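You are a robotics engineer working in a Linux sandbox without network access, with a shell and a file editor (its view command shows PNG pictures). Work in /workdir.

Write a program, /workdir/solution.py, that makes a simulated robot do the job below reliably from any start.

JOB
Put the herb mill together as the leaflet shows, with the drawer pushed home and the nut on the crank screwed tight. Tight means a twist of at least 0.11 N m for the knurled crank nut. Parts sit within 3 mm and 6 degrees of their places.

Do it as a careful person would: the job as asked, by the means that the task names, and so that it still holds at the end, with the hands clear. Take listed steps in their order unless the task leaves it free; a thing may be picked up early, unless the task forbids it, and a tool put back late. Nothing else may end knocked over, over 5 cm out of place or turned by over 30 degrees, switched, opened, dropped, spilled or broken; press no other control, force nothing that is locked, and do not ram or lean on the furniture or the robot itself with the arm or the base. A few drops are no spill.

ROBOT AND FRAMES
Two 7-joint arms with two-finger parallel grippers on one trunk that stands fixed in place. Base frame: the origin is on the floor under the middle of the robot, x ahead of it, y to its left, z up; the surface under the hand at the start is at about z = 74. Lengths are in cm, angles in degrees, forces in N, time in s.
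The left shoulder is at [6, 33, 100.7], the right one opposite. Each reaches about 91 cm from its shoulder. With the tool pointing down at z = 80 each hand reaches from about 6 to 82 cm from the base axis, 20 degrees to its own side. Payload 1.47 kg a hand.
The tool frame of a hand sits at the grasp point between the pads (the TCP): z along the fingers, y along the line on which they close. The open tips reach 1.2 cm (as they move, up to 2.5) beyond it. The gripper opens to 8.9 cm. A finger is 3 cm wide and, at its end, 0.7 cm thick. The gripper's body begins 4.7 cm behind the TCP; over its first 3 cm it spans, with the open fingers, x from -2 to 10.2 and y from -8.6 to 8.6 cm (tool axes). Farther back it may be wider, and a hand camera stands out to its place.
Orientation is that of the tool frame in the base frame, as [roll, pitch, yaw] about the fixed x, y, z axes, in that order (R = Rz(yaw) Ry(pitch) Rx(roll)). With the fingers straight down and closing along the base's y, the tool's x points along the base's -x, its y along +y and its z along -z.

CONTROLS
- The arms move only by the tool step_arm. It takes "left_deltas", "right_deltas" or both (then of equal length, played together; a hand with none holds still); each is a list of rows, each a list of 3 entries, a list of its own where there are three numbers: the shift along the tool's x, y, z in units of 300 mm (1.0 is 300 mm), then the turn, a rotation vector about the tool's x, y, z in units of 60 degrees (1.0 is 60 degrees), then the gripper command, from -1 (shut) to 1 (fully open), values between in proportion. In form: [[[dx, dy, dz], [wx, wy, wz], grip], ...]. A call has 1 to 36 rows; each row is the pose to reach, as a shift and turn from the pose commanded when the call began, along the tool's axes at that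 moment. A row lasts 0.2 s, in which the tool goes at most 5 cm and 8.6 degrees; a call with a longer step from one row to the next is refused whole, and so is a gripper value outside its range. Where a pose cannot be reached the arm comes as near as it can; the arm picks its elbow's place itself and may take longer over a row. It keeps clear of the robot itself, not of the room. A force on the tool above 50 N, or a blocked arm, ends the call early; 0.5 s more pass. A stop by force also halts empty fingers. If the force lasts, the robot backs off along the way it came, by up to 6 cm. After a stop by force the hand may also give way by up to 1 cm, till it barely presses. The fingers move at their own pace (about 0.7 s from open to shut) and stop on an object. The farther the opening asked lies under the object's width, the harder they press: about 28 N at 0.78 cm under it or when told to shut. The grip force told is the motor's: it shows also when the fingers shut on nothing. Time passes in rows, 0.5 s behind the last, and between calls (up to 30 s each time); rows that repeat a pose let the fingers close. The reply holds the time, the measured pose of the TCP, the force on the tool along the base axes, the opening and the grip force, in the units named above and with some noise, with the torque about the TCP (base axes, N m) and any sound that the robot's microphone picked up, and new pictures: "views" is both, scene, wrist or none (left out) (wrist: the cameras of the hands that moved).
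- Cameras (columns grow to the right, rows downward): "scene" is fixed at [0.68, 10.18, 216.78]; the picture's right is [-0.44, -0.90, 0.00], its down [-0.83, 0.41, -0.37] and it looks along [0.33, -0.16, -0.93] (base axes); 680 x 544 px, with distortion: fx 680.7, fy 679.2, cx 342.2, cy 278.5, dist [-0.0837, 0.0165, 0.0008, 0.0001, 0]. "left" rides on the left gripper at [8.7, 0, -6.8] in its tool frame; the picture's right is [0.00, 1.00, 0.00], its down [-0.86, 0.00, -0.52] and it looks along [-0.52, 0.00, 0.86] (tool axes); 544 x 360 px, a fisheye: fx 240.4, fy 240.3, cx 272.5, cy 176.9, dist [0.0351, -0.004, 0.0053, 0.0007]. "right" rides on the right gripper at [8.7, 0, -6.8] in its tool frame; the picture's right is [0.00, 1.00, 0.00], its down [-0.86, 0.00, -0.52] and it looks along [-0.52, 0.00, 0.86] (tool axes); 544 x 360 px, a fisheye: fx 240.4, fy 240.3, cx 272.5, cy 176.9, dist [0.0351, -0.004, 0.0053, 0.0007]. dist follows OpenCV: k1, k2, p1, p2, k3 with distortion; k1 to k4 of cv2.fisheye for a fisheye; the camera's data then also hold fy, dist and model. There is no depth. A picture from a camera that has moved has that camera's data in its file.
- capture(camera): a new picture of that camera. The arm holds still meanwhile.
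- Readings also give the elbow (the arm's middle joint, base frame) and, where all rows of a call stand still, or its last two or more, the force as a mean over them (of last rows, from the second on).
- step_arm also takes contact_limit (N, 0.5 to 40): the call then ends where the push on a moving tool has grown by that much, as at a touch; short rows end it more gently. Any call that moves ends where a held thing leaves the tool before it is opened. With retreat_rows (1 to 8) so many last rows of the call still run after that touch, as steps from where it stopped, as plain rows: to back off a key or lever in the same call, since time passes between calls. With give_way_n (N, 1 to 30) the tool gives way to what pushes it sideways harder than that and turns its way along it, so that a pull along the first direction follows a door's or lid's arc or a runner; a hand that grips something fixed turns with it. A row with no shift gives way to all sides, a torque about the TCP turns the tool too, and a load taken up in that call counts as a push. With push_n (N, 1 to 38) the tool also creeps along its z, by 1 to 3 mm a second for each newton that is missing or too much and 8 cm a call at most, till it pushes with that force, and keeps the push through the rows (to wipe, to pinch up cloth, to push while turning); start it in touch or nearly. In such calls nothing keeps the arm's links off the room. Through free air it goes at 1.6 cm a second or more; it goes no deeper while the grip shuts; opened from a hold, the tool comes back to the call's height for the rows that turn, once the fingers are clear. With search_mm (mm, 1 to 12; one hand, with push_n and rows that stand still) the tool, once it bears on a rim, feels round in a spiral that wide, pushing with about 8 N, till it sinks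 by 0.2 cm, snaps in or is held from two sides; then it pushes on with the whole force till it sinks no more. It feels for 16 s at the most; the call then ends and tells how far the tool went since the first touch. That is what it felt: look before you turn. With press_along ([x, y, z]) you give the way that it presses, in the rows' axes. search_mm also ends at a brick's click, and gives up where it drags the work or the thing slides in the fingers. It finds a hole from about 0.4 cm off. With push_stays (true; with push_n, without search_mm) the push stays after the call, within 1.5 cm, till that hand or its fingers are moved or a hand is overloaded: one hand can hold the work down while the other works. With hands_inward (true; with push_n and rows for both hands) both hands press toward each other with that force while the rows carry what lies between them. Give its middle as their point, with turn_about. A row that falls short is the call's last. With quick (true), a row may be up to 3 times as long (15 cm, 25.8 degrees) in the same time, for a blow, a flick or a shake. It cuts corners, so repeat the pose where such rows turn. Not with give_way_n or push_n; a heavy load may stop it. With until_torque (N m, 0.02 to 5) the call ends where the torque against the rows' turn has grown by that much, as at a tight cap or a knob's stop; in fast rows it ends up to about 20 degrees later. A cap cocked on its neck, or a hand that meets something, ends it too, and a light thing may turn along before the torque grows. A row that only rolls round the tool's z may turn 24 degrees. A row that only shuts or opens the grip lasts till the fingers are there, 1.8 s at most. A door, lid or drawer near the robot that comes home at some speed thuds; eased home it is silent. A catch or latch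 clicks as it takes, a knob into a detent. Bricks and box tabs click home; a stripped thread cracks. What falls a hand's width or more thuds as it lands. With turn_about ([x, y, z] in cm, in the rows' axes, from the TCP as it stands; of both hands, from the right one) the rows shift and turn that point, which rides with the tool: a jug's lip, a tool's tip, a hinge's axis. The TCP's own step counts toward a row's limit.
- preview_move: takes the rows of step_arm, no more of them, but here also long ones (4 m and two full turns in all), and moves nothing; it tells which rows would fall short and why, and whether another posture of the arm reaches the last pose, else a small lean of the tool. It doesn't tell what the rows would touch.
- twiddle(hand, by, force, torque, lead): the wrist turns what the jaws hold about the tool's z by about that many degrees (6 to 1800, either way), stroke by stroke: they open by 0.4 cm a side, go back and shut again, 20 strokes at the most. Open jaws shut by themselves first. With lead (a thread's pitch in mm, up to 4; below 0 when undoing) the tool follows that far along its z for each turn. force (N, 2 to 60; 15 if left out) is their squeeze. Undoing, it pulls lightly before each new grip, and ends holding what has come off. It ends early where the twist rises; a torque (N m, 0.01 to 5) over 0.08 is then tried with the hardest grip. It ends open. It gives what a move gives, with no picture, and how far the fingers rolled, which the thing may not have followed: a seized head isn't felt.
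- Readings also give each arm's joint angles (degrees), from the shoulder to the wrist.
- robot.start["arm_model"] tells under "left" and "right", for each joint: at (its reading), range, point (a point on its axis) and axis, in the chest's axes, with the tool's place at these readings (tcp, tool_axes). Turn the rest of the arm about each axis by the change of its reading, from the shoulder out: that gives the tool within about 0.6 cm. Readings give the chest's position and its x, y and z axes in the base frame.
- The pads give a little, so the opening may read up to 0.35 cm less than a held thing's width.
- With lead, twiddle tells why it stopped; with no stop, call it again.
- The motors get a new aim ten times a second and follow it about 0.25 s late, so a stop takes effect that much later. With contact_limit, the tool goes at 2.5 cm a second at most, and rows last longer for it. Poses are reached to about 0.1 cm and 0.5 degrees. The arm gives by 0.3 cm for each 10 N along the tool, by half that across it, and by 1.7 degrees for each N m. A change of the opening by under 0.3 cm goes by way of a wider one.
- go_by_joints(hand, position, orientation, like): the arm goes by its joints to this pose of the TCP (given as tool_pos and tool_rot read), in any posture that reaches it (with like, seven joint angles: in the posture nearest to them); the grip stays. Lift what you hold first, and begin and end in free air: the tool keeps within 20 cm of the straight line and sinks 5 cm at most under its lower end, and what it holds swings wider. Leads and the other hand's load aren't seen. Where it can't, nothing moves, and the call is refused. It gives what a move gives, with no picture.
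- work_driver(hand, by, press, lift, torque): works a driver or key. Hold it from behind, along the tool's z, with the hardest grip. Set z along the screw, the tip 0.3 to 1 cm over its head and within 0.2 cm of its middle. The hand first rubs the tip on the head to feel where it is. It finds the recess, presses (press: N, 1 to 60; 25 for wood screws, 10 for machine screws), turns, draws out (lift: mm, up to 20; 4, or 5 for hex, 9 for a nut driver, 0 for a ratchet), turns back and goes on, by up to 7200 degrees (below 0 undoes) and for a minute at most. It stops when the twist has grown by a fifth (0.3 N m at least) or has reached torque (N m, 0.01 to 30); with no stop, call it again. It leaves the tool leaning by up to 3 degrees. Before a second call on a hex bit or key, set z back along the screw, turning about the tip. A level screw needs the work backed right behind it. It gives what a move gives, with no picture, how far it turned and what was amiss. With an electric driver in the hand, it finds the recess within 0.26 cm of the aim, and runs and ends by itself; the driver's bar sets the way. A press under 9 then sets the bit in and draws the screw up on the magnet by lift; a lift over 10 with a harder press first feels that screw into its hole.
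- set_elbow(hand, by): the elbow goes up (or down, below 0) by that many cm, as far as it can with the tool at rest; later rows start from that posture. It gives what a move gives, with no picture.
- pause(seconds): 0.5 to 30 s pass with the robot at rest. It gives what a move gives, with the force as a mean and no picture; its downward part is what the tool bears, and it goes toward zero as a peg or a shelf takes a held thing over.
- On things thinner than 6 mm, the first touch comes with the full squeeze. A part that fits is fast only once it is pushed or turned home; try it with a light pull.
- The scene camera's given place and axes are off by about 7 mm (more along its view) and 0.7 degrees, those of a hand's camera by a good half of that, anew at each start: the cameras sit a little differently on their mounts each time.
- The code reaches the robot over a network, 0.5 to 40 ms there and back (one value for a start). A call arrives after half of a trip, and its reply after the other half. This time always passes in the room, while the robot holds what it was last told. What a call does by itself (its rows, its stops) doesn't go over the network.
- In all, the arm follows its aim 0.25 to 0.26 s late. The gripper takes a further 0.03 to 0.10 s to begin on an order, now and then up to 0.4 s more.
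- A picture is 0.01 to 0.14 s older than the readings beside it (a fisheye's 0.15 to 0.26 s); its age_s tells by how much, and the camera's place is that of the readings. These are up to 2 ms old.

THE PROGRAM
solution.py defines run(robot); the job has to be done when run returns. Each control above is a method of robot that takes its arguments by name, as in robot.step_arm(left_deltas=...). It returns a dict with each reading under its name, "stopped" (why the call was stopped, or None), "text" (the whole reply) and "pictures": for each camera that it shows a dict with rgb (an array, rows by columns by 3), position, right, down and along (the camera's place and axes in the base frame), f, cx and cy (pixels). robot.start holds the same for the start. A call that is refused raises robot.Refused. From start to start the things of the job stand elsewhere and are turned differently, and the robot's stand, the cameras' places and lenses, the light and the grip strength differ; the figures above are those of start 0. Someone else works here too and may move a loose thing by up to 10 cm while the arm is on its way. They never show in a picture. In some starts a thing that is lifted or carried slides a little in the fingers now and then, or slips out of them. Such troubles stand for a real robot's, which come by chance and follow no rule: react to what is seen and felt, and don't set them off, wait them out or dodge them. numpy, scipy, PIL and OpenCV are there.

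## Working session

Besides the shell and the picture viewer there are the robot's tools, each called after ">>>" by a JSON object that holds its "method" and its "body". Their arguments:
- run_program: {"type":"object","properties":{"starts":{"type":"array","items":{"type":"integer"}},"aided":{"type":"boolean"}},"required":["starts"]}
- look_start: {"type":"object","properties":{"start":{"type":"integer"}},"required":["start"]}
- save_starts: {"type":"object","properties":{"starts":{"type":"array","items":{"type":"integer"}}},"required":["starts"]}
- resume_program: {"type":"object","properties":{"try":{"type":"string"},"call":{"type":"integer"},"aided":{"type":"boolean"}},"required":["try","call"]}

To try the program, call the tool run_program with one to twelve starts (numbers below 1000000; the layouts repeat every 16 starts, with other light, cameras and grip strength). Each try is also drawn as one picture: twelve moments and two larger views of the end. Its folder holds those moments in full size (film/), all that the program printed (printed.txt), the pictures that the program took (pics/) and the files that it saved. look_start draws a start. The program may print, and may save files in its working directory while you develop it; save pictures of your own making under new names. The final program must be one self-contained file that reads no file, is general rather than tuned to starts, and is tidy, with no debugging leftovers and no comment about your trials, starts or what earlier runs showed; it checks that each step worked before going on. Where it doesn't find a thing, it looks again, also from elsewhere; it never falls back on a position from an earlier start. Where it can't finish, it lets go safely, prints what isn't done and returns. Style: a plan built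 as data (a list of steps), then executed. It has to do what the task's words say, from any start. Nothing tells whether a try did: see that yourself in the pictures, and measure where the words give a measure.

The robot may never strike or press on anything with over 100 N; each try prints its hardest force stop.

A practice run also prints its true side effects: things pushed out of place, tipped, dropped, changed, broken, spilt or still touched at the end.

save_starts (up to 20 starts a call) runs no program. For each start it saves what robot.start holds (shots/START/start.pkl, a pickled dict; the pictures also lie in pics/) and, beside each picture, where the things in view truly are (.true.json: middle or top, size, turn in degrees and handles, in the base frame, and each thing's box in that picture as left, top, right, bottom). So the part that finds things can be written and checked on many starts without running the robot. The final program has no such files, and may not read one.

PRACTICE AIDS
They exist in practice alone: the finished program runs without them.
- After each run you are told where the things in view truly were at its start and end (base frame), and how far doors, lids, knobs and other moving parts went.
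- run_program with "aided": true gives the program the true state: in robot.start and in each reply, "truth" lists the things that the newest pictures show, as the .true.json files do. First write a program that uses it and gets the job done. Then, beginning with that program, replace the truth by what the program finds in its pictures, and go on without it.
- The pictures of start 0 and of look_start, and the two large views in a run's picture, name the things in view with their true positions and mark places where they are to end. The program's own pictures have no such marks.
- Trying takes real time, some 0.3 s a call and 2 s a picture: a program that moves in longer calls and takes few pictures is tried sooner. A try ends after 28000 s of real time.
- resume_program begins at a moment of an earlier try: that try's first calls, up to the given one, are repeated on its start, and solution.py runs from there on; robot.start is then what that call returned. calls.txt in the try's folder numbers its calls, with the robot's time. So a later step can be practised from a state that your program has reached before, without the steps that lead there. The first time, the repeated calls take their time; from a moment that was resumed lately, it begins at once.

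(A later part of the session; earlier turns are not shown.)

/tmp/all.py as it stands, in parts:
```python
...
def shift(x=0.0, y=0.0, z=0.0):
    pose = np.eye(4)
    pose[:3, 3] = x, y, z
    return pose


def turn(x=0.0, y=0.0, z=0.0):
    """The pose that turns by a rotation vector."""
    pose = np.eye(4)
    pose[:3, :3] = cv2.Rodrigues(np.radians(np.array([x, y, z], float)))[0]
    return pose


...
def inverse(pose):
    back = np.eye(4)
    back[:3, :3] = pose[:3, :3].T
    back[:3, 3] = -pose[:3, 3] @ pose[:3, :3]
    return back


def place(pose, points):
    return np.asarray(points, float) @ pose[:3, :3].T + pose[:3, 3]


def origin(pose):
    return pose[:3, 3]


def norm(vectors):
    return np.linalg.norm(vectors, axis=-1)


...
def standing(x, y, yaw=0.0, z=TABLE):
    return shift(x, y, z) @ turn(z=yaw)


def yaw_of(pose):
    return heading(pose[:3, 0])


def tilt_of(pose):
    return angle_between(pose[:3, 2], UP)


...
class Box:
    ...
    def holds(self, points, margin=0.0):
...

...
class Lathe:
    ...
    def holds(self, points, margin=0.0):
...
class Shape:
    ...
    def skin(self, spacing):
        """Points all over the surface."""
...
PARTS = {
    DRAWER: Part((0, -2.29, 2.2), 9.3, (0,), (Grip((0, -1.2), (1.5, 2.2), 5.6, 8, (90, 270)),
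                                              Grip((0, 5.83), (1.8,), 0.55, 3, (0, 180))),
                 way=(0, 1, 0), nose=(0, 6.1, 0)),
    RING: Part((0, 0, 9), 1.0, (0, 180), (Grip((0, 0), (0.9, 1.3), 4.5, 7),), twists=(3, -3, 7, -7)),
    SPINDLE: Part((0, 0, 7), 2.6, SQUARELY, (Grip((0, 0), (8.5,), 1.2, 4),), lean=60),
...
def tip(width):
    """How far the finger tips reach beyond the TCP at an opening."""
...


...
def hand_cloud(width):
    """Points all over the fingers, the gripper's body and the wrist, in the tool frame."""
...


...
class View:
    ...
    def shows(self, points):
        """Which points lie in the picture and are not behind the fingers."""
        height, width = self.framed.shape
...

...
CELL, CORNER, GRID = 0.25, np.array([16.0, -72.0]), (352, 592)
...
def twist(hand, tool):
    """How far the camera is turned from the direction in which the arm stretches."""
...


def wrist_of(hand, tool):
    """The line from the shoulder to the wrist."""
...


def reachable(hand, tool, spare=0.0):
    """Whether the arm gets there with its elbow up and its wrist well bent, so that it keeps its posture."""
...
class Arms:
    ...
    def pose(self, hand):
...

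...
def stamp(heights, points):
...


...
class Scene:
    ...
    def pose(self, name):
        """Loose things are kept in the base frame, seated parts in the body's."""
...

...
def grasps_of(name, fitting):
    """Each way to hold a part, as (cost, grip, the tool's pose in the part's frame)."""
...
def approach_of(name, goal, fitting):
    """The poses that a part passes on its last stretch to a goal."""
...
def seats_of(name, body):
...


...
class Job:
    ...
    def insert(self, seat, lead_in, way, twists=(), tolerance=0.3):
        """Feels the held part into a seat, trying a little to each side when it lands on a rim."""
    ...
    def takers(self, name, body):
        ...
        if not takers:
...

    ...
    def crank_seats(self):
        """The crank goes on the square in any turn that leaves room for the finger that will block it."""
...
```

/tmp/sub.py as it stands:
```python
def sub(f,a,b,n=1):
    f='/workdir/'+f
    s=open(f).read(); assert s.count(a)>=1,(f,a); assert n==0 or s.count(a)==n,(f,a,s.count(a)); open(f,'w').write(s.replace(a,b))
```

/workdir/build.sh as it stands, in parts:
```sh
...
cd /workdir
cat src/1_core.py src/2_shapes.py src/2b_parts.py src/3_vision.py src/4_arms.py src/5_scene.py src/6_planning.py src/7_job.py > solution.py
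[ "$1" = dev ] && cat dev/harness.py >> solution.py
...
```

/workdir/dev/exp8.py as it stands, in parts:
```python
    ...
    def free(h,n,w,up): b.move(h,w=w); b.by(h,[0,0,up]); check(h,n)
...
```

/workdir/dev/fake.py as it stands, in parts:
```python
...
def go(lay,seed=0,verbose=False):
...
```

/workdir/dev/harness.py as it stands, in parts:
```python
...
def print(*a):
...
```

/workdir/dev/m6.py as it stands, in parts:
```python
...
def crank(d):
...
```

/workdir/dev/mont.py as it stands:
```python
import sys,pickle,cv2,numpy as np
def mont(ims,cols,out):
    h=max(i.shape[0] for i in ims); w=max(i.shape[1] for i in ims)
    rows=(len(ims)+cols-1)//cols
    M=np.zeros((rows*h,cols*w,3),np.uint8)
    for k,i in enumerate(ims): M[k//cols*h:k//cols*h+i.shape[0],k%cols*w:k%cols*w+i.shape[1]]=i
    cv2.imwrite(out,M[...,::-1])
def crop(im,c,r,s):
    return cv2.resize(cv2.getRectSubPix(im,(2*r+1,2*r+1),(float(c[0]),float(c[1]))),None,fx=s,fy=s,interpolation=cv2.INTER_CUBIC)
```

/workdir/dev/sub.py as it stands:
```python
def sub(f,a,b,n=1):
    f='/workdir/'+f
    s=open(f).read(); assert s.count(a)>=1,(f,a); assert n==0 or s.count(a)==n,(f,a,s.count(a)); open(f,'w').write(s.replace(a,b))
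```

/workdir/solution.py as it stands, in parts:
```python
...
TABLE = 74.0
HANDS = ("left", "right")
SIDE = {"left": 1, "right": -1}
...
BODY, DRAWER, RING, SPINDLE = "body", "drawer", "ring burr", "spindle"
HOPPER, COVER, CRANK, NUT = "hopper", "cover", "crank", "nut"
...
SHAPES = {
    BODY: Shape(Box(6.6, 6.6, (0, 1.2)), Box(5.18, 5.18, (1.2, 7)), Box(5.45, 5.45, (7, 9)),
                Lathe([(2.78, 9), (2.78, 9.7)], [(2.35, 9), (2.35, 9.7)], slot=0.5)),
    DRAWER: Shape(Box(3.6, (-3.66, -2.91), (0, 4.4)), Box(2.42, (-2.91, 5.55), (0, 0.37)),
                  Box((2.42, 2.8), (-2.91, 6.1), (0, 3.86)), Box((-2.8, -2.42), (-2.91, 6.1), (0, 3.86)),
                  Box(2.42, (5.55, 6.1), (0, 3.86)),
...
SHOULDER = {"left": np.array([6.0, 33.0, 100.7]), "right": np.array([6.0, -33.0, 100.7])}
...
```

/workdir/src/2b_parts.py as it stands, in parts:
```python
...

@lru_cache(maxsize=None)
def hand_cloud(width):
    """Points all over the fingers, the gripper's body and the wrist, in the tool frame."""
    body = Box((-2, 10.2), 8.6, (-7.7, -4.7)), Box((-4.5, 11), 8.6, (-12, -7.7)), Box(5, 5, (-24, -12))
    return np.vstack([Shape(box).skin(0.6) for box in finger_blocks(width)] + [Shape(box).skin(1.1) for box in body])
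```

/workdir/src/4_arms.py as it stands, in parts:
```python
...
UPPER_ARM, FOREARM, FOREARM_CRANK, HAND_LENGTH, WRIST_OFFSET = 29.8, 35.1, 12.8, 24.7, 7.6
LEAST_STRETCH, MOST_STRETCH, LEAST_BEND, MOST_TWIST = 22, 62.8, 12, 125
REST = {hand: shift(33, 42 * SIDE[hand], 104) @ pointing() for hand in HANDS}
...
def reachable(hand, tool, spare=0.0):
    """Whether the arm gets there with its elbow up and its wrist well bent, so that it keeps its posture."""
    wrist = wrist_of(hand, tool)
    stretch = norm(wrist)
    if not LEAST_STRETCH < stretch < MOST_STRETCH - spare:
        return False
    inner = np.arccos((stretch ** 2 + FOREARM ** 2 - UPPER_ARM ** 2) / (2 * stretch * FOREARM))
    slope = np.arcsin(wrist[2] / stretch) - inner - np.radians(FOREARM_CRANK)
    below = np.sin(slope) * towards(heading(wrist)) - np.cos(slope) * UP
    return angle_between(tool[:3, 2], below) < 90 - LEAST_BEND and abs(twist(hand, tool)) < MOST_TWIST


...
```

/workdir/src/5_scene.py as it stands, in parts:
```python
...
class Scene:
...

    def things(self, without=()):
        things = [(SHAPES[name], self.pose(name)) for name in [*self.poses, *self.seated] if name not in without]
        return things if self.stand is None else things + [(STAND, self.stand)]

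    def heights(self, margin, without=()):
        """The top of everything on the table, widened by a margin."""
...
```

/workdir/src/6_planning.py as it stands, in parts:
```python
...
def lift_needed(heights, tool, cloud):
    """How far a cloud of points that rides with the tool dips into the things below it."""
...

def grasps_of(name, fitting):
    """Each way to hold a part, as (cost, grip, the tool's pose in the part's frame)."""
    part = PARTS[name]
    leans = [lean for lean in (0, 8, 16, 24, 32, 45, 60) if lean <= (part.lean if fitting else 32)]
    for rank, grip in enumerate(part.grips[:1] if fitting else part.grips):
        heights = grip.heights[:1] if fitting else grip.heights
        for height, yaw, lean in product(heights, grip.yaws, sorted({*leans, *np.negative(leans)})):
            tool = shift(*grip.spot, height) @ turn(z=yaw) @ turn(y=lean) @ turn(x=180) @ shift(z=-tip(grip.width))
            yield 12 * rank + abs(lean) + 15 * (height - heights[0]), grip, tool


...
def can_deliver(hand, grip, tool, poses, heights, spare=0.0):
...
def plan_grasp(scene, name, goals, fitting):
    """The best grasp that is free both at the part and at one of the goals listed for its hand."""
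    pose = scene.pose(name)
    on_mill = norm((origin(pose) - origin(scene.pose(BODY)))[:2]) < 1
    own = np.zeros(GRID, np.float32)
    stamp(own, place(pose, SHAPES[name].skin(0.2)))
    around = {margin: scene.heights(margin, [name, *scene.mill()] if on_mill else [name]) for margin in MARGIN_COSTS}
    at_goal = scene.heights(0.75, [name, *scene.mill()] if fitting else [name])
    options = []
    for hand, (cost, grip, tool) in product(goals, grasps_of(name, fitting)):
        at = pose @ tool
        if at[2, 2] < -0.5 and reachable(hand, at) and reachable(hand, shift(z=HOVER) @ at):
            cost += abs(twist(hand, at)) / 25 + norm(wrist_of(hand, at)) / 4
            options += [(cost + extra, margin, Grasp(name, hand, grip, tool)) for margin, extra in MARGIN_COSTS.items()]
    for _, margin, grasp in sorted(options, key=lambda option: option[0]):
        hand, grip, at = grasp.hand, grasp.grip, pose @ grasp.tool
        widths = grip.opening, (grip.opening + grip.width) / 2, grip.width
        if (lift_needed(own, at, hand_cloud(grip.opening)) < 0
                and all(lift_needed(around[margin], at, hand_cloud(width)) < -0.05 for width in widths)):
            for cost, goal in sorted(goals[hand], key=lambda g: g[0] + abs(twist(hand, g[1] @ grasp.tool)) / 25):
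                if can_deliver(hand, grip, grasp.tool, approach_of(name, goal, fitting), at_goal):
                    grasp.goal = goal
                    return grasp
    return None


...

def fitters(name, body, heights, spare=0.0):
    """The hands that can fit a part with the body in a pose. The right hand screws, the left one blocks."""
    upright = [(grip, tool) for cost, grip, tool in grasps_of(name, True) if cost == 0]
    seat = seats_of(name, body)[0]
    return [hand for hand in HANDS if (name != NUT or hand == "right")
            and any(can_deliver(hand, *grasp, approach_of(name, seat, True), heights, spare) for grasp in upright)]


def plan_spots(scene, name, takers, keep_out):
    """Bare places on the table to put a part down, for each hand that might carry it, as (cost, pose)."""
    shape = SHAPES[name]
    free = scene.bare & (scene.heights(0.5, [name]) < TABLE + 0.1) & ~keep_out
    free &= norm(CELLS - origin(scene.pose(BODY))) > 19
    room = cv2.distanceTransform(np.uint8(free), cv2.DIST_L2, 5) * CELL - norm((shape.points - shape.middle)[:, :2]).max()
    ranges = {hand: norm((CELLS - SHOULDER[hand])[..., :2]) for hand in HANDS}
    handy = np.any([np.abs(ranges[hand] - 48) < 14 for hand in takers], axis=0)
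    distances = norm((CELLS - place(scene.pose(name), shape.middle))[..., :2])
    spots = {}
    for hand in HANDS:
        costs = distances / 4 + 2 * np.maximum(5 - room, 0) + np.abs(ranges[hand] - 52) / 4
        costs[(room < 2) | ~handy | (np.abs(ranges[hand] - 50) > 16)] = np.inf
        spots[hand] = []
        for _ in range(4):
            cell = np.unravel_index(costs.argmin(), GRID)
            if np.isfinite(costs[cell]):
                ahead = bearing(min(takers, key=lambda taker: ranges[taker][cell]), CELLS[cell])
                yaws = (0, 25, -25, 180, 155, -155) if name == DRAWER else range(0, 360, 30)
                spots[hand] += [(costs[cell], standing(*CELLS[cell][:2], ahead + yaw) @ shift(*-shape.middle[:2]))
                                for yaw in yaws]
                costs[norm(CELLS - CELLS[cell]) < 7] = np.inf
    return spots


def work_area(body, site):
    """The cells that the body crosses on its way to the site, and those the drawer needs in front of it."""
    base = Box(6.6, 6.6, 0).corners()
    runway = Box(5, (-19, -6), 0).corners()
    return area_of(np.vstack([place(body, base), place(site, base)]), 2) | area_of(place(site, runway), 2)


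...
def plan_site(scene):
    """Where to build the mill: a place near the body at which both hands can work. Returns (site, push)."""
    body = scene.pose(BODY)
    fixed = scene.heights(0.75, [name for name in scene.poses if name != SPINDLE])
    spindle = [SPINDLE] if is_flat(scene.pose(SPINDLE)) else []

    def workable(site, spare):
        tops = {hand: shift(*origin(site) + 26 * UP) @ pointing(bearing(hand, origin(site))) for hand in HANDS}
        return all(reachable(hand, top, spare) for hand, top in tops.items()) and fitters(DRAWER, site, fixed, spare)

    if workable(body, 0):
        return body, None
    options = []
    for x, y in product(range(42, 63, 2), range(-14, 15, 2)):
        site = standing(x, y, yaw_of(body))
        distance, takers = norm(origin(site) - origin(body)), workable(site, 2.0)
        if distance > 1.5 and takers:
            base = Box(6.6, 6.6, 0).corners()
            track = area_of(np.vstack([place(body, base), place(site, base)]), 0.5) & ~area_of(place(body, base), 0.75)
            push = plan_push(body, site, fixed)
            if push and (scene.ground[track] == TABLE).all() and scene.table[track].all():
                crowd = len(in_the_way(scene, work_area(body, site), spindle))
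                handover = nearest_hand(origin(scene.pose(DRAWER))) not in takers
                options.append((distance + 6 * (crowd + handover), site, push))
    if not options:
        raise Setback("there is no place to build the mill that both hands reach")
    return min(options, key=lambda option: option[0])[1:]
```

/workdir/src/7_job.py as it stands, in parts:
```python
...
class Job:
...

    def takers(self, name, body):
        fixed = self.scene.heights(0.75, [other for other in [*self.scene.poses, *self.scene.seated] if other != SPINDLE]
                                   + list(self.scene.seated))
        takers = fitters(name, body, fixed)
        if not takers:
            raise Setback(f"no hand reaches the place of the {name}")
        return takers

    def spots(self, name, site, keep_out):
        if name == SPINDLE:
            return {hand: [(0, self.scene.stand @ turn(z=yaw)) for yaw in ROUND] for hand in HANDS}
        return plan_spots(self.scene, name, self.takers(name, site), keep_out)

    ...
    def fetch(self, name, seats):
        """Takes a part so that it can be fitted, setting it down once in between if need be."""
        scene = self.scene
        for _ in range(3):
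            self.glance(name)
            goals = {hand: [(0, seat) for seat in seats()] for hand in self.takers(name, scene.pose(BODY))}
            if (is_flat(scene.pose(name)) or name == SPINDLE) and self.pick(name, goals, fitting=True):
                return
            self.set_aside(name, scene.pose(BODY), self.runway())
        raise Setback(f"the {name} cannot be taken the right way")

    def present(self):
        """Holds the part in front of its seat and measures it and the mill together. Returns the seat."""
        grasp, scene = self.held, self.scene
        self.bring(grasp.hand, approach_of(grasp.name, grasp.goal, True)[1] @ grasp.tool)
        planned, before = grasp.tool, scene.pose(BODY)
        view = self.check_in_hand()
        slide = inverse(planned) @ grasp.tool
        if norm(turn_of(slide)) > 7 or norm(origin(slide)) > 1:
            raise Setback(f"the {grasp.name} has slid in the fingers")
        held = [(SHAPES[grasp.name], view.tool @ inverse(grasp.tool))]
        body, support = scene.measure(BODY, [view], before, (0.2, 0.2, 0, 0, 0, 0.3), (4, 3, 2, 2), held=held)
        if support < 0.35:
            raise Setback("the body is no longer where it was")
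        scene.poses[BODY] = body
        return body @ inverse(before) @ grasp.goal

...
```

```bash
cd /workdir/dev && python3 lay.py; cat > /tmp/d.py <<'E'
import sys; sys.path.insert(0,'/workdir/dev')
from fake import *
import fake
o=Job.set_aside; k=[0]
def sa(s,name,site,keep):
    o(s,name,site,keep); sc=s.scene; p=sc.pose(name); print(name,'->',origin(p),yaw_of(p),'body',origin(sc.pose(BODY)),yaw_of(sc.pose(BODY)),s.takers(name,sc.pose(BODY)))
    if name==DRAWER:
        for h in HANDS:
            for c,g,t in grasps_of(name,True):
                print(h,yaw_of(t),'tw',twist(h,p@t),reachable(h,p@t),'goal tw',[ (round(twist(h,q@t)),reachable(h,q@t)) for q in approach_of(name,seats_of(name,sc.pose(BODY))[0],True)])
        k[0]+=1
        if k[0]>1: sys.exit()
Job.set_aside=sa
go(2)
E
python3 /tmp/d.py
```

```text
 0 B(58,-2,71|L63 R61) D(62,30,-90|L56 R84) R(37,8,-85|L39 R51) S(67,14,-90|L64 R77) H(57,-16,-14|L71 R54) C(46,-18,97|L65 R42) K(40,-39,28|L80 R35) N(57,-33,138|L83 R51) 
 1 B(70,-1,-131|L72 R71) D(65,31,-89|L59 R87) R(76,27,-9/t16|L71 R93) S(70,16,-89|L66 R80) H(54,-15,-85|L68 R51) C(78,-32,82|L97 R72) K(77,-21,91|L89 R72) N(72,-45,132|L103 R67) 
 2 B(60,0,82|L64 R64) D(53,38,-84|L47 R85) R(70,20,121|L66 R84) S(59,23,-84|L54 R77) H(63,-32,-40|L86 R57) C(69,-15,143|L79 R66) K(48,6,95|L50 R57) N(37,-31,-117|L71 R31) 
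 3 B(58,-1,-86|L63 R61) D(68,31,-72|L62 R89) R(44,8,-7|L45 R56) S(68,20,-102|L63 R81) H(46,-4,35|L54 R49) C(53,-39,-113|L86 R48) K(73,3,97|L73 R76) N(51,-14,-33|L65 R49) 
 4 B(59,-4,-68|L64 R60) D(72,2,-180|L73 R75) R(43,-13,-1|L59 R42) S(68,21,-65|L63 R82) H(65,-19,62|L79 R61) C(43,-28,77|L71 R37) K(39,-49,32|L89 R37) N(66,-48,-65|L101 R62) 
 5 B(61,15,-101|L58 R73) D(70,51,-93|L66 R105) R(74,9,103|L73 R80) S(73,35,-93|L67 R96) H(68,-15,-77|L79 R65) C(72,0,-5|L73 R74) K(44,-1,-5|L51 R50) N(71,-29,-85|L90 R65) 
 6 B(54,-3,51|L60 R56) D(59,34,-92|L53 R85) R(71,22,-69/t17|L66 R85) S(64,18,-92|L59 R77) H(68,5,71|L68 R73) C(63,-29,179|L84 R57) K(44,-30,-47|L73 R38) N(62,-37,74|L90 R56) 
 7 B(73,17,-11|L69 R84) D(66,54,164|L63 R105) R(54,16,104|L51 R69) S(66,37,-107|L60 R92) H(67,-19,-33|L80 R63) C(79,4,15|L78 R81) K(61,-1,-107|L65 R64) N(73,-10,174|L80 R71) 
 8 B(43,10,-112|L43 R57) D(64,50,-88|L60 R101) R(60,18,-35|L56 R74) S(69,34,-88|L63 R92) H(66,6,-76|L66 R71) C(57,-26,-46|L78 R51) K(41,-10,-119|L56 R42) N(74,-7,-76|L79 R73) 
 9 B(66,-7,-58|L72 R65) D(58,32,-152|L52 R83) R(48,-6,21|L57 R50) S(64,18,-75|L60 R77) H(46,-52,-20|L94 R44) C(67,-39,-98|L94 R61) K(61,-24,140|L79 R56) N(43,-27,20|L70 R38) 
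10 B(58,16,-4|L55 R72) D(61,49,148|L57 R98) R(60,34,-68|L54 R87) S(68,34,-88|L62 R91) H(62,3,2|L64 R66) C(66,-8,25|L72 R65) K(47,-34,157|L79 R41) N(36,-19,-151|L60 R33) 
11 B(67,-8,-110|L74 R66) D(56,31,-135|L51 R82) R(49,9,0/t18|L49 R60) S(63,17,-82|L59 R76) H(40,-22,-85|L64 R36) C(63,-38,-6|L91 R57) K(36,-31,7|L71 R30) N(56,-37,-126|L86 R50) 
12 B(45,-0,-58|L51 R51) D(61,34,-155|L55 R87) R(75,13,1|L72 R83) S(63,18,-90|L59 R77) H(41,-16,-106|L60 R39) C(67,-51,-153|L104 R63) K(65,-20,167|L79 R60) N(74,-40,-44|L100 R69) 
13 B(71,14,-151|L68 R80) D(65,54,-105|L63 R105) R(64,33,-42/t7|L58 R88) S(74,38,-88|L68 R98) H(82,-18,-78|L91 R78) C(67,-18,-152|L80 R63) K(52,13,23|L50 R65) N(52,-9,-27|L63 R52) 
14 B(71,15,68|L67 R81) D(51,19,10|L47 R69) R(80,29,-150|L74 R97) S(69,33,-90|L63 R91) H(60,-12,-50|L70 R58) C(77,-23,166/t6|L90 R71) K(55,6,-24|L56 R63) N(57,-25,-148|L77 R51) 
15 B(55,20,-165|L51 R72) D(60,54,70|L58 R102) R(69,15,-72|L65 R79) S(61,40,-100|L56 R92) H(40,-20,153|L63 R36) C(67,-24,-12|L84 R62) K(58,-19,-36|L73 R53) N(60,6,-132|L61 R67) 
crank -> [29.67 20.01 74.  ] 69.19320898728877 body [60.5  0.1 74. ] 82.0 ['left', 'right']
drawer -> [52.24 53.51 74.  ] -156.09500802520117 body [51.89  4.05 74.  ] 82.0 ['left', 'right']
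left 90.0 tw -91.37579514064578 True goal tw [(-159, np.False_), (-161, np.False_), (-161, np.False_)]
left -90.00000000000001 tw 88.62420485935422 True goal tw [(21, np.True_), (19, np.True_), (19, np.True_)]
right 90.0 tw -128.51768876805303 False goal tw [(138, np.False_), (142, np.False_), (142, np.False_)]
right -90.00000000000001 tw 51.482311231946966 False goal tw [(-42, np.True_), (-38, np.True_), (-38, np.True_)]
drawer -> [52.24 53.51 74.  ] -156.09500802520117 body [51.89  4.05 74.  ] 82.0 ['left', 'right']
left 90.0 tw -91.37579514064578 True goal tw [(-159, np.False_), (-161, np.False_), (-161, np.False_)]
left -90.00000000000001 tw 88.62420485935422 True goal tw [(21, np.True_), (19, np.True_), (19, np.True_)]
right 90.0 tw -128.51768876805303 False goal tw [(138, np.False_), (142, np.False_), (142, np.False_)]
right -90.00000000000001 tw 51.482311231946966 False goal tw [(-42, np.True_), (-38, np.True_), (-38, np.True_)]
```

```bash
cd /workdir/dev && python3 - <<'E'
from sub import sub
sub('src/6_planning.py','''    free = scene.bare & (scene.heights(0.5, [name]) < TABLE + 0.1) & ~keep_out
    free &= norm(CELLS - origin(scene.pose(BODY))) > 19
    room = cv2.distanceTransform(np.uint8(free), cv2.DIST_L2, 5) * CELL - norm((shape.points - shape.middle)[:, :2]).max()
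''','''    heights = scene.heights(0.5, [name])
    room = elbow_room(scene.bare & (heights < TABLE + 0.1) & ~keep_out) - norm((shape.points - shape.middle)[:, :2]).max()
    room[elbow_room(heights < TABLE + 7) < 14] = 0
''')
sub('src/6_planning.py','''def plan_spots(''','''def elbow_room(free):
    """How far each cell is from the nearest one that is not free."""
    return cv2.distanceTransform(np.uint8(free), cv2.DIST_L2, 5) * CELL


def plan_spots(''')
sub('src/6_planning.py','''        if (lift_needed(own, at, hand_cloud(grip.opening)) < 0
''','''        if (all(lift_needed(own, at, hand_cloud(width)) < 0 for width in (grip.opening, grip.width + 0.9))
''')
sub('src/4_arms.py','''    if not LEAST_STRETCH < stretch < MOST_STRETCH - spare:''','''    if not LEAST_STRETCH < stretch < MOST_STRETCH - spare or SIDE[hand] * tool[1, 3] < -MOST_CROSSING:''')
sub('src/4_arms.py','LEAST_BEND, MOST_TWIST = 22, 62.8, 12, 125','LEAST_BEND, MOST_TWIST, MOST_CROSSING = 22, 62.8, 12, 125, 20')
sub('src/7_job.py','''        held = [(SHAPES[grasp.name], view.tool @ inverse(grasp.tool))]
''','''        if view.shows(place(before, SHAPES[BODY].points)).mean() < 0.25:
            return grasp.goal
        held = [(SHAPES[grasp.name], view.tool @ inverse(grasp.tool))]
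''')
sub('src/7_job.py','''[other for other in [*self.scene.poses, *self.scene.seated] if other != SPINDLE]
                                   + list(self.scene.seated))''','''self.scene.movable())''')
sub('src/6_planning.py','fixed = scene.heights(0.75, [name for name in scene.poses if name != SPINDLE])','fixed = scene.heights(0.75, scene.movable())')
sub('src/5_scene.py','''    def things(self''','''    def movable(self):
        """Everything but a spindle that waits in its stand: there is no other place to put that."""
        return [name for name in self.poses if name != SPINDLE] + list(self.seated)

    def things(self''')
E
(timeout 570 python3 fake.py 'range(0,16,2)' > /tmp/f0.txt 2>&1 & timeout 570 python3 fake.py 'range(1,16,2)' > /tmp/f1.txt 2>&1; wait); cat /tmp/f0.txt /tmp/f1.txt | grep -v 'HANDS 1 in tighten'
```

```text
L0 s0 t=691 calls=243 pics=97 cpu=23 err=49.12 crank=-43 site=(48,0) sep=13 pushR10 dra~L dra~L16 dra~L dra~L8 dra~L dra~L8 dra~L dra~L8 dra~L dra~L8 dra~L dra~L8 dra~L dra~L8 dra~L dra~L8 dra~L dra~L8
       > slide the drawer into the body: the drawer cannot be taken the right way
       > Not done: slide the drawer into the body; push the drawer home; seat the ring burr in the notches; set the spindle through the ring; put the hopper on; put the cover on; put the crank on the square; start the nut on its thread; screw the nut tight; turn the crank to the side; check the finished mill
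L2 s0 t=710 calls=254 pics=99 cpu=40 err=42.44 crank=-28 site=(52,4) sep=8 cra~R pushL9 dra~L8 dra~R8 dra~R8 dra~R8 dra~R8 dra~R8 dra~R8 dra~R8 dra~R8 dra~R8 dra~R8 dra~R8 dra~R8 dra~R8 dra~R8 dra~R8 dra~R8 dra~R8
       > slide the drawer into the body: the drawer cannot be taken the right way
       > Not done: slide the drawer into the body; push the drawer home; seat the ring burr in the notches; set the spindle through the ring; put the hopper on; put the cover on; put the crank on the square; start the nut on its thread; screw the nut tight; turn the crank to the side; check the finished mill
L4 s0 t=521 calls=214 pics=53 cpu=25 err=0.07 crank=4 site=(59,-4) sep=2 rin~R dra~R8 dra~L draL rinL spiL hopR covR craR nutR
L6 s0 t=489 calls=204 pics=51 cpu=21 err=0.07 crank=3 site=(54,-3) sep=1 dra~L8 draR rin~L8 rinL spiL hopL covR craR nutR
L8 s0 t=596 calls=228 pics=91 cpu=32 err=41.93 crank=-7 site=(43,10) sep=12 dra~L dra~R dra~R dra~R dra~R dra~R dra~R dra~R dra~R dra~R dra~R dra~R dra~R dra~R dra~R dra~R dra~R dra~R
       > slide the drawer into the body: the drawer cannot be taken the right way
       > Not done: slide the drawer into the body; push the drawer home; seat the ring burr in the notches; set the spindle through the ring; put the hopper on; put the cover on; put the crank on the square; start the nut on its thread; screw the nut tight; turn the crank to the side; check the finished mill
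L10 s0 t=599 calls=244 pics=62 cpu=32 err=0.07 crank=4 site=(52,10) sep=1 hop~L pushL9 dra~L dra~L8 draL rin~L16 rinL spiL hopR covR craR nutR
L12 s0 t=507 calls=210 pics=52 cpu=24 err=0.07 crank=4 site=(45,-0) sep=1 draL rin~L8 rinL spiL hopR covR cra~R craR nutR
L14 s0 t=727 calls=263 pics=101 cpu=41 err=43.93 crank=134 site=(52,10) sep=13 dra~L cra~R pushL19 dra~L8 dra~L8 dra~L8 dra~L8 dra~L8 dra~L8 dra~L8 dra~L8 dra~L8 dra~L8 dra~L8 dra~L8 dra~L8 dra~L8 dra~L8 dra~L8 dra~L8 dra~L8
       > slide the drawer into the body: the drawer cannot be taken the right way
       > Not done: slide the drawer into the body; push the drawer home; seat the ring burr in the notches; set the spindle through the ring; put the hopper on; put the cover on; put the crank on the square; start the nut on its thread; screw the nut tight; turn the crank to the side; check the finished mill
L1 s0 t=854 calls=339 pics=123 cpu=42 err=50.24 crank=-57 site=(60,0) sep=13 pushR10 dra~L8 draL rin~L24 rinL spiL hopR cov~R16 covR cra~R16 cra~L cra~L cra~L cra~L cra~L cra~L cra~L cra~L cra~L cra~L cra~L cra~L cra~L cra~L cra~L cra~L cra~L
       HIT right hand cover in mount/fetch/set_aside/put_down/release
       > put the crank on the square: the crank cannot be taken the right way
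       > Not done: put the crank on the square; start the nut on its thread; screw the nut tight; turn the crank to the side; check the finished mill
L3 s0 t=640 calls=237 pics=93 cpu=34 err=51.08 crank=-178 site=(58,-1) sep=13 hop~R dra~L8 dra~L16 dra~L16 dra~L16 dra~L16 dra~L16 dra~L16 dra~L16 dra~L16 dra~L16 dra~L16 dra~L16 dra~L16 dra~L16 dra~L16 dra~L16 dra~L16 dra~L16
       > slide the drawer into the body: the drawer cannot be taken the right way
       > Not done: slide the drawer into the body; push the drawer home; seat the ring burr in the notches; set the spindle through the ring; put the hopper on; put the cover on; put the crank on the square; start the nut on its thread; screw the nut tight; turn the crank to the side; check the finished mill
L5 s0 t=572 calls=230 pics=59 cpu=30 err=0.07 crank=4 site=(52,10) sep=1 pushL10 draL rin~L8 rinL spiL hopR cov~L8 covR cra~L craR nutR
L7 s0 t=739 calls=264 pics=101 cpu=43 err=61.69 crank=-32 site=(56,6) sep=8 rin~L cra~L pushL21 dra~L16 dra~L8 dra~L8 dra~L8 dra~L8 dra~L8 dra~L8 dra~L8 dra~L8 dra~L8 dra~L8 dra~L8 dra~L8 dra~L8 dra~L8 dra~L8 dra~L8 dra~L8
       > slide the drawer into the body: the drawer cannot be taken the right way
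       > Not done: slide the drawer into the body; push the drawer home; seat the ring burr in the notches; set the spindle through the ring; put the hopper on; put the cover on; put the crank on the square; start the nut on its thread; screw the nut tight; turn the crank to the side; check the finished mill
L9 s0 t=640 calls=250 pics=70 cpu=31 err=0.07 crank=4 site=(60,0) sep=1 rin~R pushR9 dra~L16 dra~L dra~L8 draL rinL spiL hopR covR craR nutR
       > slide the drawer into the body: the drawer cannot be taken the right way
L11 s0 t=582 calls=238 pics=61 cpu=27 err=0.07 crank=4 site=(56,-6) sep=2 pushR11 dra~L8 dra~L8 draL rin~R rinL spiL hopR covR cra~R8 craR nutR
L13 s0 t=666 calls=251 pics=99 cpu=37 err=57.10 crank=156 site=(56,6) sep=13 cra~L pushL17 dra~L dra~L dra~L dra~L dra~L dra~L dra~L dra~L dra~L dra~L dra~L dra~L dra~L dra~L dra~L dra~L dra~L dra~L
       > slide the drawer into the body: the drawer cannot be taken the right way
       > Not done: slide the drawer into the body; push the drawer home; seat the ring burr in the notches; set the spindle through the ring; put the hopper on; put the cover on; put the crank on the square; start the nut on its thread; screw the nut tight; turn the crank to the side; check the finished mill
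L15 s0 t=687 calls=241 pics=97 cpu=32 err=55.56 crank=129 site=(48,14) sep=6 pushL9 dra~L dra~L16 dra~L8 dra~L8 dra~L8 dra~L8 dra~L8 dra~L8 dra~L8 dra~L8 dra~L8 dra~L8 dra~L8 dra~L8 dra~L8 dra~L8 dra~L8 dra~L8
       > slide the drawer into the body: the drawer cannot be taken the right way
       > Not done: slide the drawer into the body; push the drawer home; seat the ring burr in the notches; set the spindle through the ring; put the hopper on; put the cover on; put the crank on the square; start the nut on its thread; screw the nut tight; turn the crank to the side; check the finished mill
```

```bash
cd /workdir/dev && python3 - <<'E'
from sub import sub
sub('src/6_planning.py','''def grasps_of(name, fitting):
    """Each way to hold a part, as (cost, grip, the tool's pose in the part's frame)."""
    part = PARTS[name]
''','''@lru_cache(maxsize=None)
def grasps_of(name, fitting):
    """Each way to hold a part, as (cost, grip, the tool's pose in the part's frame)."""
    part, grasps = PARTS[name], []
''')
sub('src/6_planning.py','''            yield 12 * rank + abs(lean) + 15 * (height - heights[0]), grip, tool
''','''            hand = place(tool, np.vstack([hand_cloud(grip.opening), hand_cloud(grip.width + 0.4)]))
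            if not SHAPES[name].holds(hand[hand[:, 2] < SHAPES[name].high[2] + 0.1], 0.05).any():
                grasps.append((12 * rank + abs(lean) + 15 * (height - heights[0]), grip, tool))
    return grasps
''')
sub('src/6_planning.py','''    own = np.zeros(GRID, np.float32)
    stamp(own, place(pose, SHAPES[name].skin(0.2)))
''','')
sub('src/6_planning.py','''        if (all(lift_needed(own, at, hand_cloud(width)) < 0 for width in (grip.opening, grip.width + 0.9))
                and all(lift_needed(around[margin], at, hand_cloud(width)) < -0.05 for width in widths)):''','''        if all(lift_needed(around[margin], at, hand_cloud(width)) < -0.05 for width in widths):''')
E
python3 - <<'E'
from off import *
from collections import Counter
for n in PARTS:
    for f in (True,False):
        t=time.time(); G=grasps_of(n,f); print(n,f,len(G),'%.2f'%(time.time()-t),sorted(Counter((g.width,round(tilt_of(turn(x=180)@t)),round(place(t,(0,0,tip(g.width)))[2],2)) for c,g,t in G).items()))
E
(timeout 570 python3 fake.py 'range(0,16,2)' > /tmp/f0.txt 2>&1 & timeout 570 python3 fake.py 'range(1,16,2)' > /tmp/f1.txt 2>&1; wait); cat /tmp/f0.txt /tmp/f1.txt | grep -v 'HANDS 1 in tighten'
```

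```text
drawer True 2 0.05 [((5.6, 0, np.float64(1.5)), 2)]
drawer False 30 0.08 [((0.55, 0, np.float64(1.8)), 2), ((0.55, 8, np.float64(1.8)), 4), ((0.55, 16, np.float64(1.8)), 4), ((5.6, 0, np.float64(1.5)), 2), ((5.6, 0, np.float64(2.2)), 2), ((5.6, 8, np.float64(1.5)), 2), ((5.6, 8, np.float64(2.2)), 2), ((5.6, 16, np.float64(1.5)), 2), ((5.6, 16, np.float64(2.2)), 2), ((5.6, 24, np.float64(1.5)), 2), ((5.6, 24, np.float64(2.2)), 2), ((5.6, 32, np.float64(1.5)), 2), ((5.6, 32, np.float64(2.2)), 2)]
ring burr True 24 0.06 [((4.5, 0, np.float64(0.9)), 24)]
ring burr False 384 0.31 [((4.5, 0, np.float64(0.9)), 24), ((4.5, 0, np.float64(1.3)), 24), ((4.5, 8, np.float64(0.9)), 48), ((4.5, 8, np.float64(1.3)), 48), ((4.5, 16, np.float64(0.9)), 40), ((4.5, 16, np.float64(1.3)), 48), ((4.5, 24, np.float64(0.9)), 32), ((4.5, 24, np.float64(1.3)), 48), ((4.5, 32, np.float64(0.9)), 32), ((4.5, 32, np.float64(1.3)), 40)]
spindle True 312 0.58 [((1.2, 0, np.float64(8.5)), 24), ((1.2, 8, np.float64(8.5)), 48), ((1.2, 16, np.float64(8.5)), 48), ((1.2, 24, np.float64(8.5)), 48), ((1.2, 32, np.float64(8.5)), 48), ((1.2, 45, np.float64(8.5)), 48), ((1.2, 60, np.float64(8.5)), 48)]
spindle False 216 0.30 [((1.2, 0, np.float64(8.5)), 24), ((1.2, 8, np.float64(8.5)), 48), ((1.2, 16, np.float64(8.5)), 48), ((1.2, 24, np.float64(8.5)), 48), ((1.2, 32, np.float64(8.5)), 48)]
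hopper True 24 0.06 [((6, 0, np.float64(3.2)), 24)]
hopper False 432 0.29 [((6, 0, np.float64(3.2)), 24), ((6, 0, np.float64(3.9)), 24), ((6, 8, np.float64(3.2)), 48), ((6, 8, np.float64(3.9)), 48), ((6, 16, np.float64(3.2)), 48), ((6, 16, np.float64(3.9)), 48), ((6, 24, np.float64(3.2)), 48), ((6, 24, np.float64(3.9)), 48), ((6, 32, np.float64(3.2)), 48), ((6, 32, np.float64(3.9)), 48)]
cover True 24 0.06 [((2.6, 0, np.float64(1.3)), 24)]
cover False 360 0.42 [((2.6, 0, np.float64(1.3)), 24), ((2.6, 0, np.float64(1.6)), 24), ((2.6, 0, np.float64(1.85)), 24), ((2.6, 8, np.float64(1.3)), 48), ((2.6, 8, np.float64(1.6)), 48), ((2.6, 8, np.float64(1.85)), 48), ((2.6, 16, np.float64(1.6)), 48), ((2.6, 16, np.float64(1.85)), 48), ((2.6, 24, np.float64(1.85)), 48)]
crank True 2 0.05 [((2.2, 0, np.float64(0.15)), 2)]
crank False 250 0.28 [((2.2, 0, np.float64(0.15)), 2), ((2.2, 0, np.float64(0.4)), 2), ((2.2, 8, np.float64(0.15)), 4), ((2.2, 8, np.float64(0.4)), 4), ((2.2, 16, np.float64(0.15)), 4), ((2.2, 16, np.float64(0.4)), 4), ((2.2, 24, np.float64(0.15)), 4), ((2.2, 24, np.float64(0.4)), 4), ((2.2, 32, np.float64(0.15)), 3), ((2.2, 32, np.float64(0.4)), 3), ((2.4, 0, np.float64(1.5)), 24), ((2.4, 8, np.float64(1.5)), 48), ((2.4, 16, np.float64(1.5)), 48), ((2.4, 24, np.float64(1.5)), 48), ((2.4, 32, np.float64(1.5)), 48)]
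nut True 24 0.04 [((2.8, 0, np.float64(0.55)), 24)]
nut False 432 0.24 [((2.8, 0, np.float64(0.55)), 24), ((2.8, 0, np.float64(0.8)), 24), ((2.8, 8, np.float64(0.55)), 48), ((2.8, 8, np.float64(0.8)), 48), ((2.8, 16, np.float64(0.55)), 48), ((2.8, 16, np.float64(0.8)), 48), ((2.8, 24, np.float64(0.55)), 48), ((2.8, 24, np.float64(0.8)), 48), ((2.8, 32, np.float64(0.55)), 48), ((2.8, 32, np.float64(0.8)), 48)]
L0 s0 t=553 calls=218 pics=56 cpu=26 err=0.07 crank=4 site=(48,0) sep=1 pushR10 dra~L draL rinR spiL hopR covR craR nutR
L2 s0 t=585 calls=230 pics=58 cpu=33 err=0.07 crank=4 site=(52,4) sep=1 cra~R pushL9 dra~L draR rinL spiL hopR covR craR nutR
L4 s0 t=521 calls=214 pics=53 cpu=22 err=0.07 crank=4 site=(59,-4) sep=2 rin~R dra~R8 dra~L draL rinL spiL hopR covR craR nutR
L6 s0 t=488 calls=204 pics=51 cpu=17 err=0.07 crank=3 site=(54,-3) sep=1 dra~L draR rin~L8 rinL spiL hopL covR craR nutR
L8 s0 t=508 calls=206 pics=51 cpu=23 err=0.07 crank=4 site=(43,10) sep=1 dra~L draR rinL spiL hopL covR craL nut~R16 nutR
L10 s0 t=555 calls=224 pics=58 cpu=29 err=0.07 crank=4 site=(52,10) sep=1 hop~L pushL9 draL rin~L16 rinL spiL hopR covR craR nutR
L12 s0 t=507 calls=210 pics=52 cpu=15 err=0.07 crank=4 site=(45,-0) sep=1 draL rin~L8 rinL spiL hopR covR cra~R craR nutR
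L14 s0 t=607 calls=246 pics=62 cpu=33 err=0.07 crank=4 site=(52,10) sep=1 dra~L cra~R pushL19 draL rin~L16 rinL spiL hopR cov~R16 covR craR nutR
L1 s0 t=830 calls=329 pics=121 cpu=55 err=50.24 crank=-57 site=(60,0) sep=13 pushR10 draL rin~L24 rinL spiL hopR cov~R16 covR cra~R16 cra~L cra~L cra~L cra~L cra~L cra~L cra~L cra~L cra~L cra~L cra~L cra~L cra~L cra~L cra~L cra~L cra~L
       > put the crank on the square: the crank cannot be taken the right way
       > Not done: put the crank on the square; start the nut on its thread; screw the nut tight; turn the crank to the side; check the finished mill
L3 s0 t=503 calls=206 pics=51 cpu=23 err=0.07 crank=4 site=(58,-1) sep=1 hop~R draL rinR spiL hopL covR cra~L8 craR nutR
L5 s0 t=572 calls=230 pics=59 cpu=26 err=0.07 crank=4 site=(52,10) sep=1 pushL10 draL rin~L8 rinL spiL hopR cov~L8 covR cra~L craR nutR
L7 s0 t=599 calls=241 pics=61 cpu=36 err=0.07 crank=3 site=(56,6) sep=1 rin~L cra~L pushL21 draL rinL spiL hopR cov~L24 covR craR nut~R8 nutR
L9 s0 t=539 calls=214 pics=56 cpu=18 err=0.07 crank=4 site=(60,0) sep=1 rin~R pushR9 draL rinL spiL hopR covR craR nutR
L11 s0 t=537 calls=218 pics=57 cpu=24 err=0.07 crank=4 site=(56,-6) sep=2 pushR11 draL rin~R rinL spiL hopR covR cra~R8 craR nutR
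L13 s0 t=566 calls=228 pics=59 cpu=26 err=0.07 crank=4 site=(56,6) sep=1 cra~L pushL17 draL rin~L rinL spiL hop~R24 hopR covR craL nutR
L15 s0 t=545 calls=216 pics=56 cpu=21 err=0.07 crank=3 site=(48,14) sep=1 pushL9 draL rinL spiL hopR covR cra~R craR nutR
```

```bash
cd /workdir/dev && cat > /tmp/d.py <<'E'
import sys; sys.path.insert(0,'/workdir/dev')
from fake import *
import fake
o=Job.set_aside; k=[0]
def sa(s,name,site,keep):
    o(s,name,site,keep); sc=s.scene; p=sc.pose(name); print(name,'->',origin(p),yaw_of(p),'body',origin(sc.pose(BODY)),yaw_of(sc.pose(BODY)),s.takers(name,sc.pose(BODY)))
    if name==CRANK:
        for h in HANDS:
            for c,g,t in grasps_of(name,True):
                print(h,yaw_of(t),'tw',twist(h,p@t),norm(wrist_of(h,p@t)),reachable(h,p@t),lift_needed(sc.heights(.3,[name]),p@t,hand_cloud(4.7)),'goal tw',[[ (round(twist(h,q@t)),bool(reachable(h,q@t))) for q in approach_of(name,se,True)] for se in s.crank_seats()])
        k[0]+=1
        if k[0]>1: sys.exit()
Job.set_aside=sa
go(1)
E
python3 /tmp/d.py
```

```text
ring burr -> [56.5 46.  74. ] 74.4359749789752 body [59.84  0.01 74.  ] -131.0 ['left', 'right']
cover -> [ 45.25 -48.    74.  ] 39.08486337096684 body [59.84  0.01 74.  ] -131.0 ['left', 'right']
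crank -> [43.19  6.23 74.  ] 171.91838640669366 body [59.84  0.01 74.  ] -131.0 ['left', 'right']
left 0.0 tw -152.33250121681738 38.23387916768095 False -0.36411255411255183 goal tw [[(80, True), (80, True), (80, True)], [(-100, True), (-100, True), (-100, True)], [(-10, True), (-10, True), (-10, True)]]
left 180.0 tw 27.667498783182594 38.233879167680946 True 1.5190163114473307 goal tw [[(-100, True), (-100, True), (-100, True)], [(80, True), (80, True), (80, True)], [(170, False), (170, False), (170, False)]]
right 0.0 tw 125.39496080793913 46.460206701179935 False -0.36411255411255183 goal tw [[(17, True), (17, True), (17, True)], [(-163, False), (-163, False), (-163, False)], [(-73, True), (-73, True), (-73, True)]]
right 180.0 tw -54.605039192060914 46.460206701179935 True 1.5190163114473307 goal tw [[(-163, False), (-163, False), (-163, False)], [(17, True), (17, True), (17, True)], [(107, True), (107, True), (107, True)]]
crank -> [43.19  6.23 74.  ] 171.91838640669366 body [59.84  0.01 74.  ] -131.0 ['left', 'right']
left 0.0 tw -152.33250121681738 38.23387916768095 False -0.36411255411255183 goal tw [[(80, True), (80, True), (80, True)], [(-100, True), (-100, True), (-100, True)], [(-10, True), (-10, True), (-10, True)]]
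left 180.0 tw 27.667498783182594 38.233879167680946 True 1.5190163114473307 goal tw [[(-100, True), (-100, True), (-100, True)], [(80, True), (80, True), (80, True)], [(170, False), (170, False), (170, False)]]
right 0.0 tw 125.39496080793913 46.460206701179935 False -0.36411255411255183 goal tw [[(17, True), (17, True), (17, True)], [(-163, False), (-163, False), (-163, False)], [(-73, True), (-73, True), (-73, True)]]
right 180.0 tw -54.605039192060914 46.460206701179935 True 1.5190163114473307 goal tw [[(-163, False), (-163, False), (-163, False)], [(17, True), (17, True), (17, True)], [(107, True), (107, True), (107, True)]]
```

```bash
cd /workdir/dev && python3 - <<'E'
from sub import sub
f='/workdir/src/6_planning.py'
s=open(f).read(); i=s.index('def plan_spots('); j=s.index('def work_area(')
s=s[:i]+'''def plan_spots(scene, name, site, keep_out):
    """Bare places from which a part can be taken and fitted, for each hand that might bring it there."""
    shape, heights = SHAPES[name], scene.heights(0.75, [name])
    takers = fitters(name, site, scene.heights(0.75, scene.movable()))

    def handy(pose):
        return any(can_deliver(hand, grip, tool, approach_of(name, pose, False), heights, spare=1)
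                   and any(reachable(hand, seat @ tool) for seat in seats_of(name, site))
                   for hand, (_, grip, tool) in product(takers, grasps_of(name, True)))

    room = elbow_room(scene.bare & (heights < TABLE + 0.1) & ~keep_out) - norm((shape.points - shape.middle)[:, :2]).max()
    ranges = {hand: norm((CELLS - SHOULDER[hand])[..., :2]) for hand in HANDS}
    fair = (room > 1.8) & (elbow_room(heights < TABLE + 7) > 12)
    fair &= np.any([np.abs(ranges[hand] - 48) < 14 for hand in takers], axis=0)
    distances = norm((CELLS - place(scene.pose(name), shape.middle))[..., :2])
    spots = {hand: [] for hand in HANDS}
    for hand in HANDS:
        costs = distances / 4 + 2 * np.maximum(5 - room, 0) + np.abs(ranges[hand] - 52) / 4
        costs[~fair | (np.abs(ranges[hand] - 50) > 16) | (SIDE[hand] * CELLS[..., 1] < 4 - MOST_CROSSING)] = np.inf
        for _ in range(4):
            cell = np.unravel_index(costs.argmin(), GRID)
            if np.isfinite(costs[cell]):
                poses = [standing(*CELLS[cell][:2], yaw) @ shift(*-shape.middle[:2]) for yaw in range(0, 360, 30)]
                spots[hand] += [(costs[cell], pose) for pose in poses if handy(pose)]
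                costs[norm(CELLS - CELLS[cell]) < 7] = np.inf
    return spots


'''+s[j:]
open(f,'w').write(s)
f='/workdir/src/7_job.py'
s=open(f).read(); i=s.index('    def takers('); j=s.index('    def spots(')
s=s[:i]+s[j:]; open(f,'w').write(s)
sub('src/7_job.py','plan_spots(self.scene, name, self.takers(name, site), keep_out)','plan_spots(self.scene, name, site, keep_out)')
sub('src/7_job.py','''            goals = {hand: [(0, seat) for seat in seats()] for hand in self.takers(name, scene.pose(BODY))}
''','''            goals = {hand: [(0, seat) for seat in seats()] for hand in hands_for(name)}
''')
sub('src/6_planning.py','''def fitters(name, body, heights, spare=0.0):
    """The hands that can fit a part with the body in a pose. The right hand screws, the left one blocks."""
''','''def hands_for(name):
    """The right hand screws the nut, since the left one has to block the crank."""
    return ("right",) if name == NUT else HANDS


def fitters(name, body, heights, spare=0.0):
    """The hands that can fit a part with the body in a pose."""
''')
sub('src/6_planning.py','''    return [hand for hand in HANDS if (name != NUT or hand == "right")
            and any(''','''    return [hand for hand in hands_for(name)
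            if any(''')
E
(timeout 570 python3 fake.py 'range(0,16,2)' > /tmp/f0.txt 2>&1 & timeout 570 python3 fake.py 'range(1,16,2)' > /tmp/f1.txt 2>&1; wait); cat /tmp/f0.txt /tmp/f1.txt | grep -v 'HANDS 1 in tighten'
```

```text
L0 s0 t=553 calls=218 pics=56 cpu=16 err=0.07 crank=4 site=(48,0) sep=1 pushR10 dra~L draL rinR spiL hopR covR craR nutR
L2 s0 t=585 calls=230 pics=58 cpu=17 err=0.07 crank=4 site=(52,4) sep=1 cra~R pushL9 dra~L draR rinL spiL hopR covR craR nutR
L4 s0 t=502 calls=204 pics=51 cpu=13 err=0.07 crank=4 site=(59,-4) sep=2 rin~R dra~R8 draL rinL spiL hopR covR craR nutR
L6 s0 t=488 calls=204 pics=51 cpu=12 err=0.07 crank=3 site=(54,-3) sep=1 dra~L draR rin~L8 rinL spiL hopL covR craR nutR
L8 s0 t=507 calls=206 pics=51 cpu=18 err=0.07 crank=4 site=(43,10) sep=1 dra~L draR rinL spiL hopL covR craL nut~R16 nutR
L10 s0 t=555 calls=224 pics=58 cpu=17 err=0.07 crank=4 site=(52,10) sep=1 hop~L pushL9 draL rin~L16 rinL spiL hopR covR craR nutR
L12 s0 t=508 calls=210 pics=52 cpu=18 err=0.07 crank=4 site=(45,-0) sep=1 draL rin~L8 rinL spiL hopR covR cra~R craR nutR
L14 s0 t=603 calls=246 pics=62 cpu=31 err=0.07 crank=4 site=(52,10) sep=1 dra~L cra~R pushL19 draL rin~L16 rinL spiL hopR cov~R16 covR craR nutR
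L1 s0 t=594 calls=238 pics=60 cpu=20 err=0.07 crank=4 site=(60,0) sep=1 pushR10 draL rin~L24 rinL spiL hopR cov~R16 covR cra~R16 craR nutR
L3 s0 t=503 calls=206 pics=51 cpu=13 err=0.07 crank=4 site=(58,-1) sep=1 hop~R draL rinR spiL hopL covR cra~L8 craR nutR
L5 s0 t=572 calls=230 pics=59 cpu=16 err=0.07 crank=4 site=(52,10) sep=1 pushL10 draL rin~L8 rinL spiL hopR cov~L8 covR cra~L craR nutR
L7 s0 t=620 calls=249 pics=62 cpu=27 err=0.07 crank=4 site=(56,6) sep=1 rin~L cra~L pushL21 draL rinL spiL hopR cov~L24 covL craR nut~R8 nutR
L9 s0 t=539 calls=214 pics=56 cpu=16 err=0.07 crank=4 site=(60,0) sep=1 rin~R pushR9 draL rinL spiL hopR covR craR nutR
L11 s0 t=537 calls=218 pics=57 cpu=23 err=0.07 crank=3 site=(56,-6) sep=2 pushR11 draL rin~R rinL spiL hopR covR cra~R8 craR nutR
L13 s0 t=566 calls=228 pics=59 cpu=29 err=0.07 crank=4 site=(56,6) sep=1 cra~L pushL17 draL rin~L rinL spiL hop~R24 hopR covR craL nutR
L15 s0 t=545 calls=216 pics=56 cpu=19 err=0.07 crank=4 site=(48,14) sep=1 pushL9 draL rinL spiL hopR covR cra~R craR nutR
```

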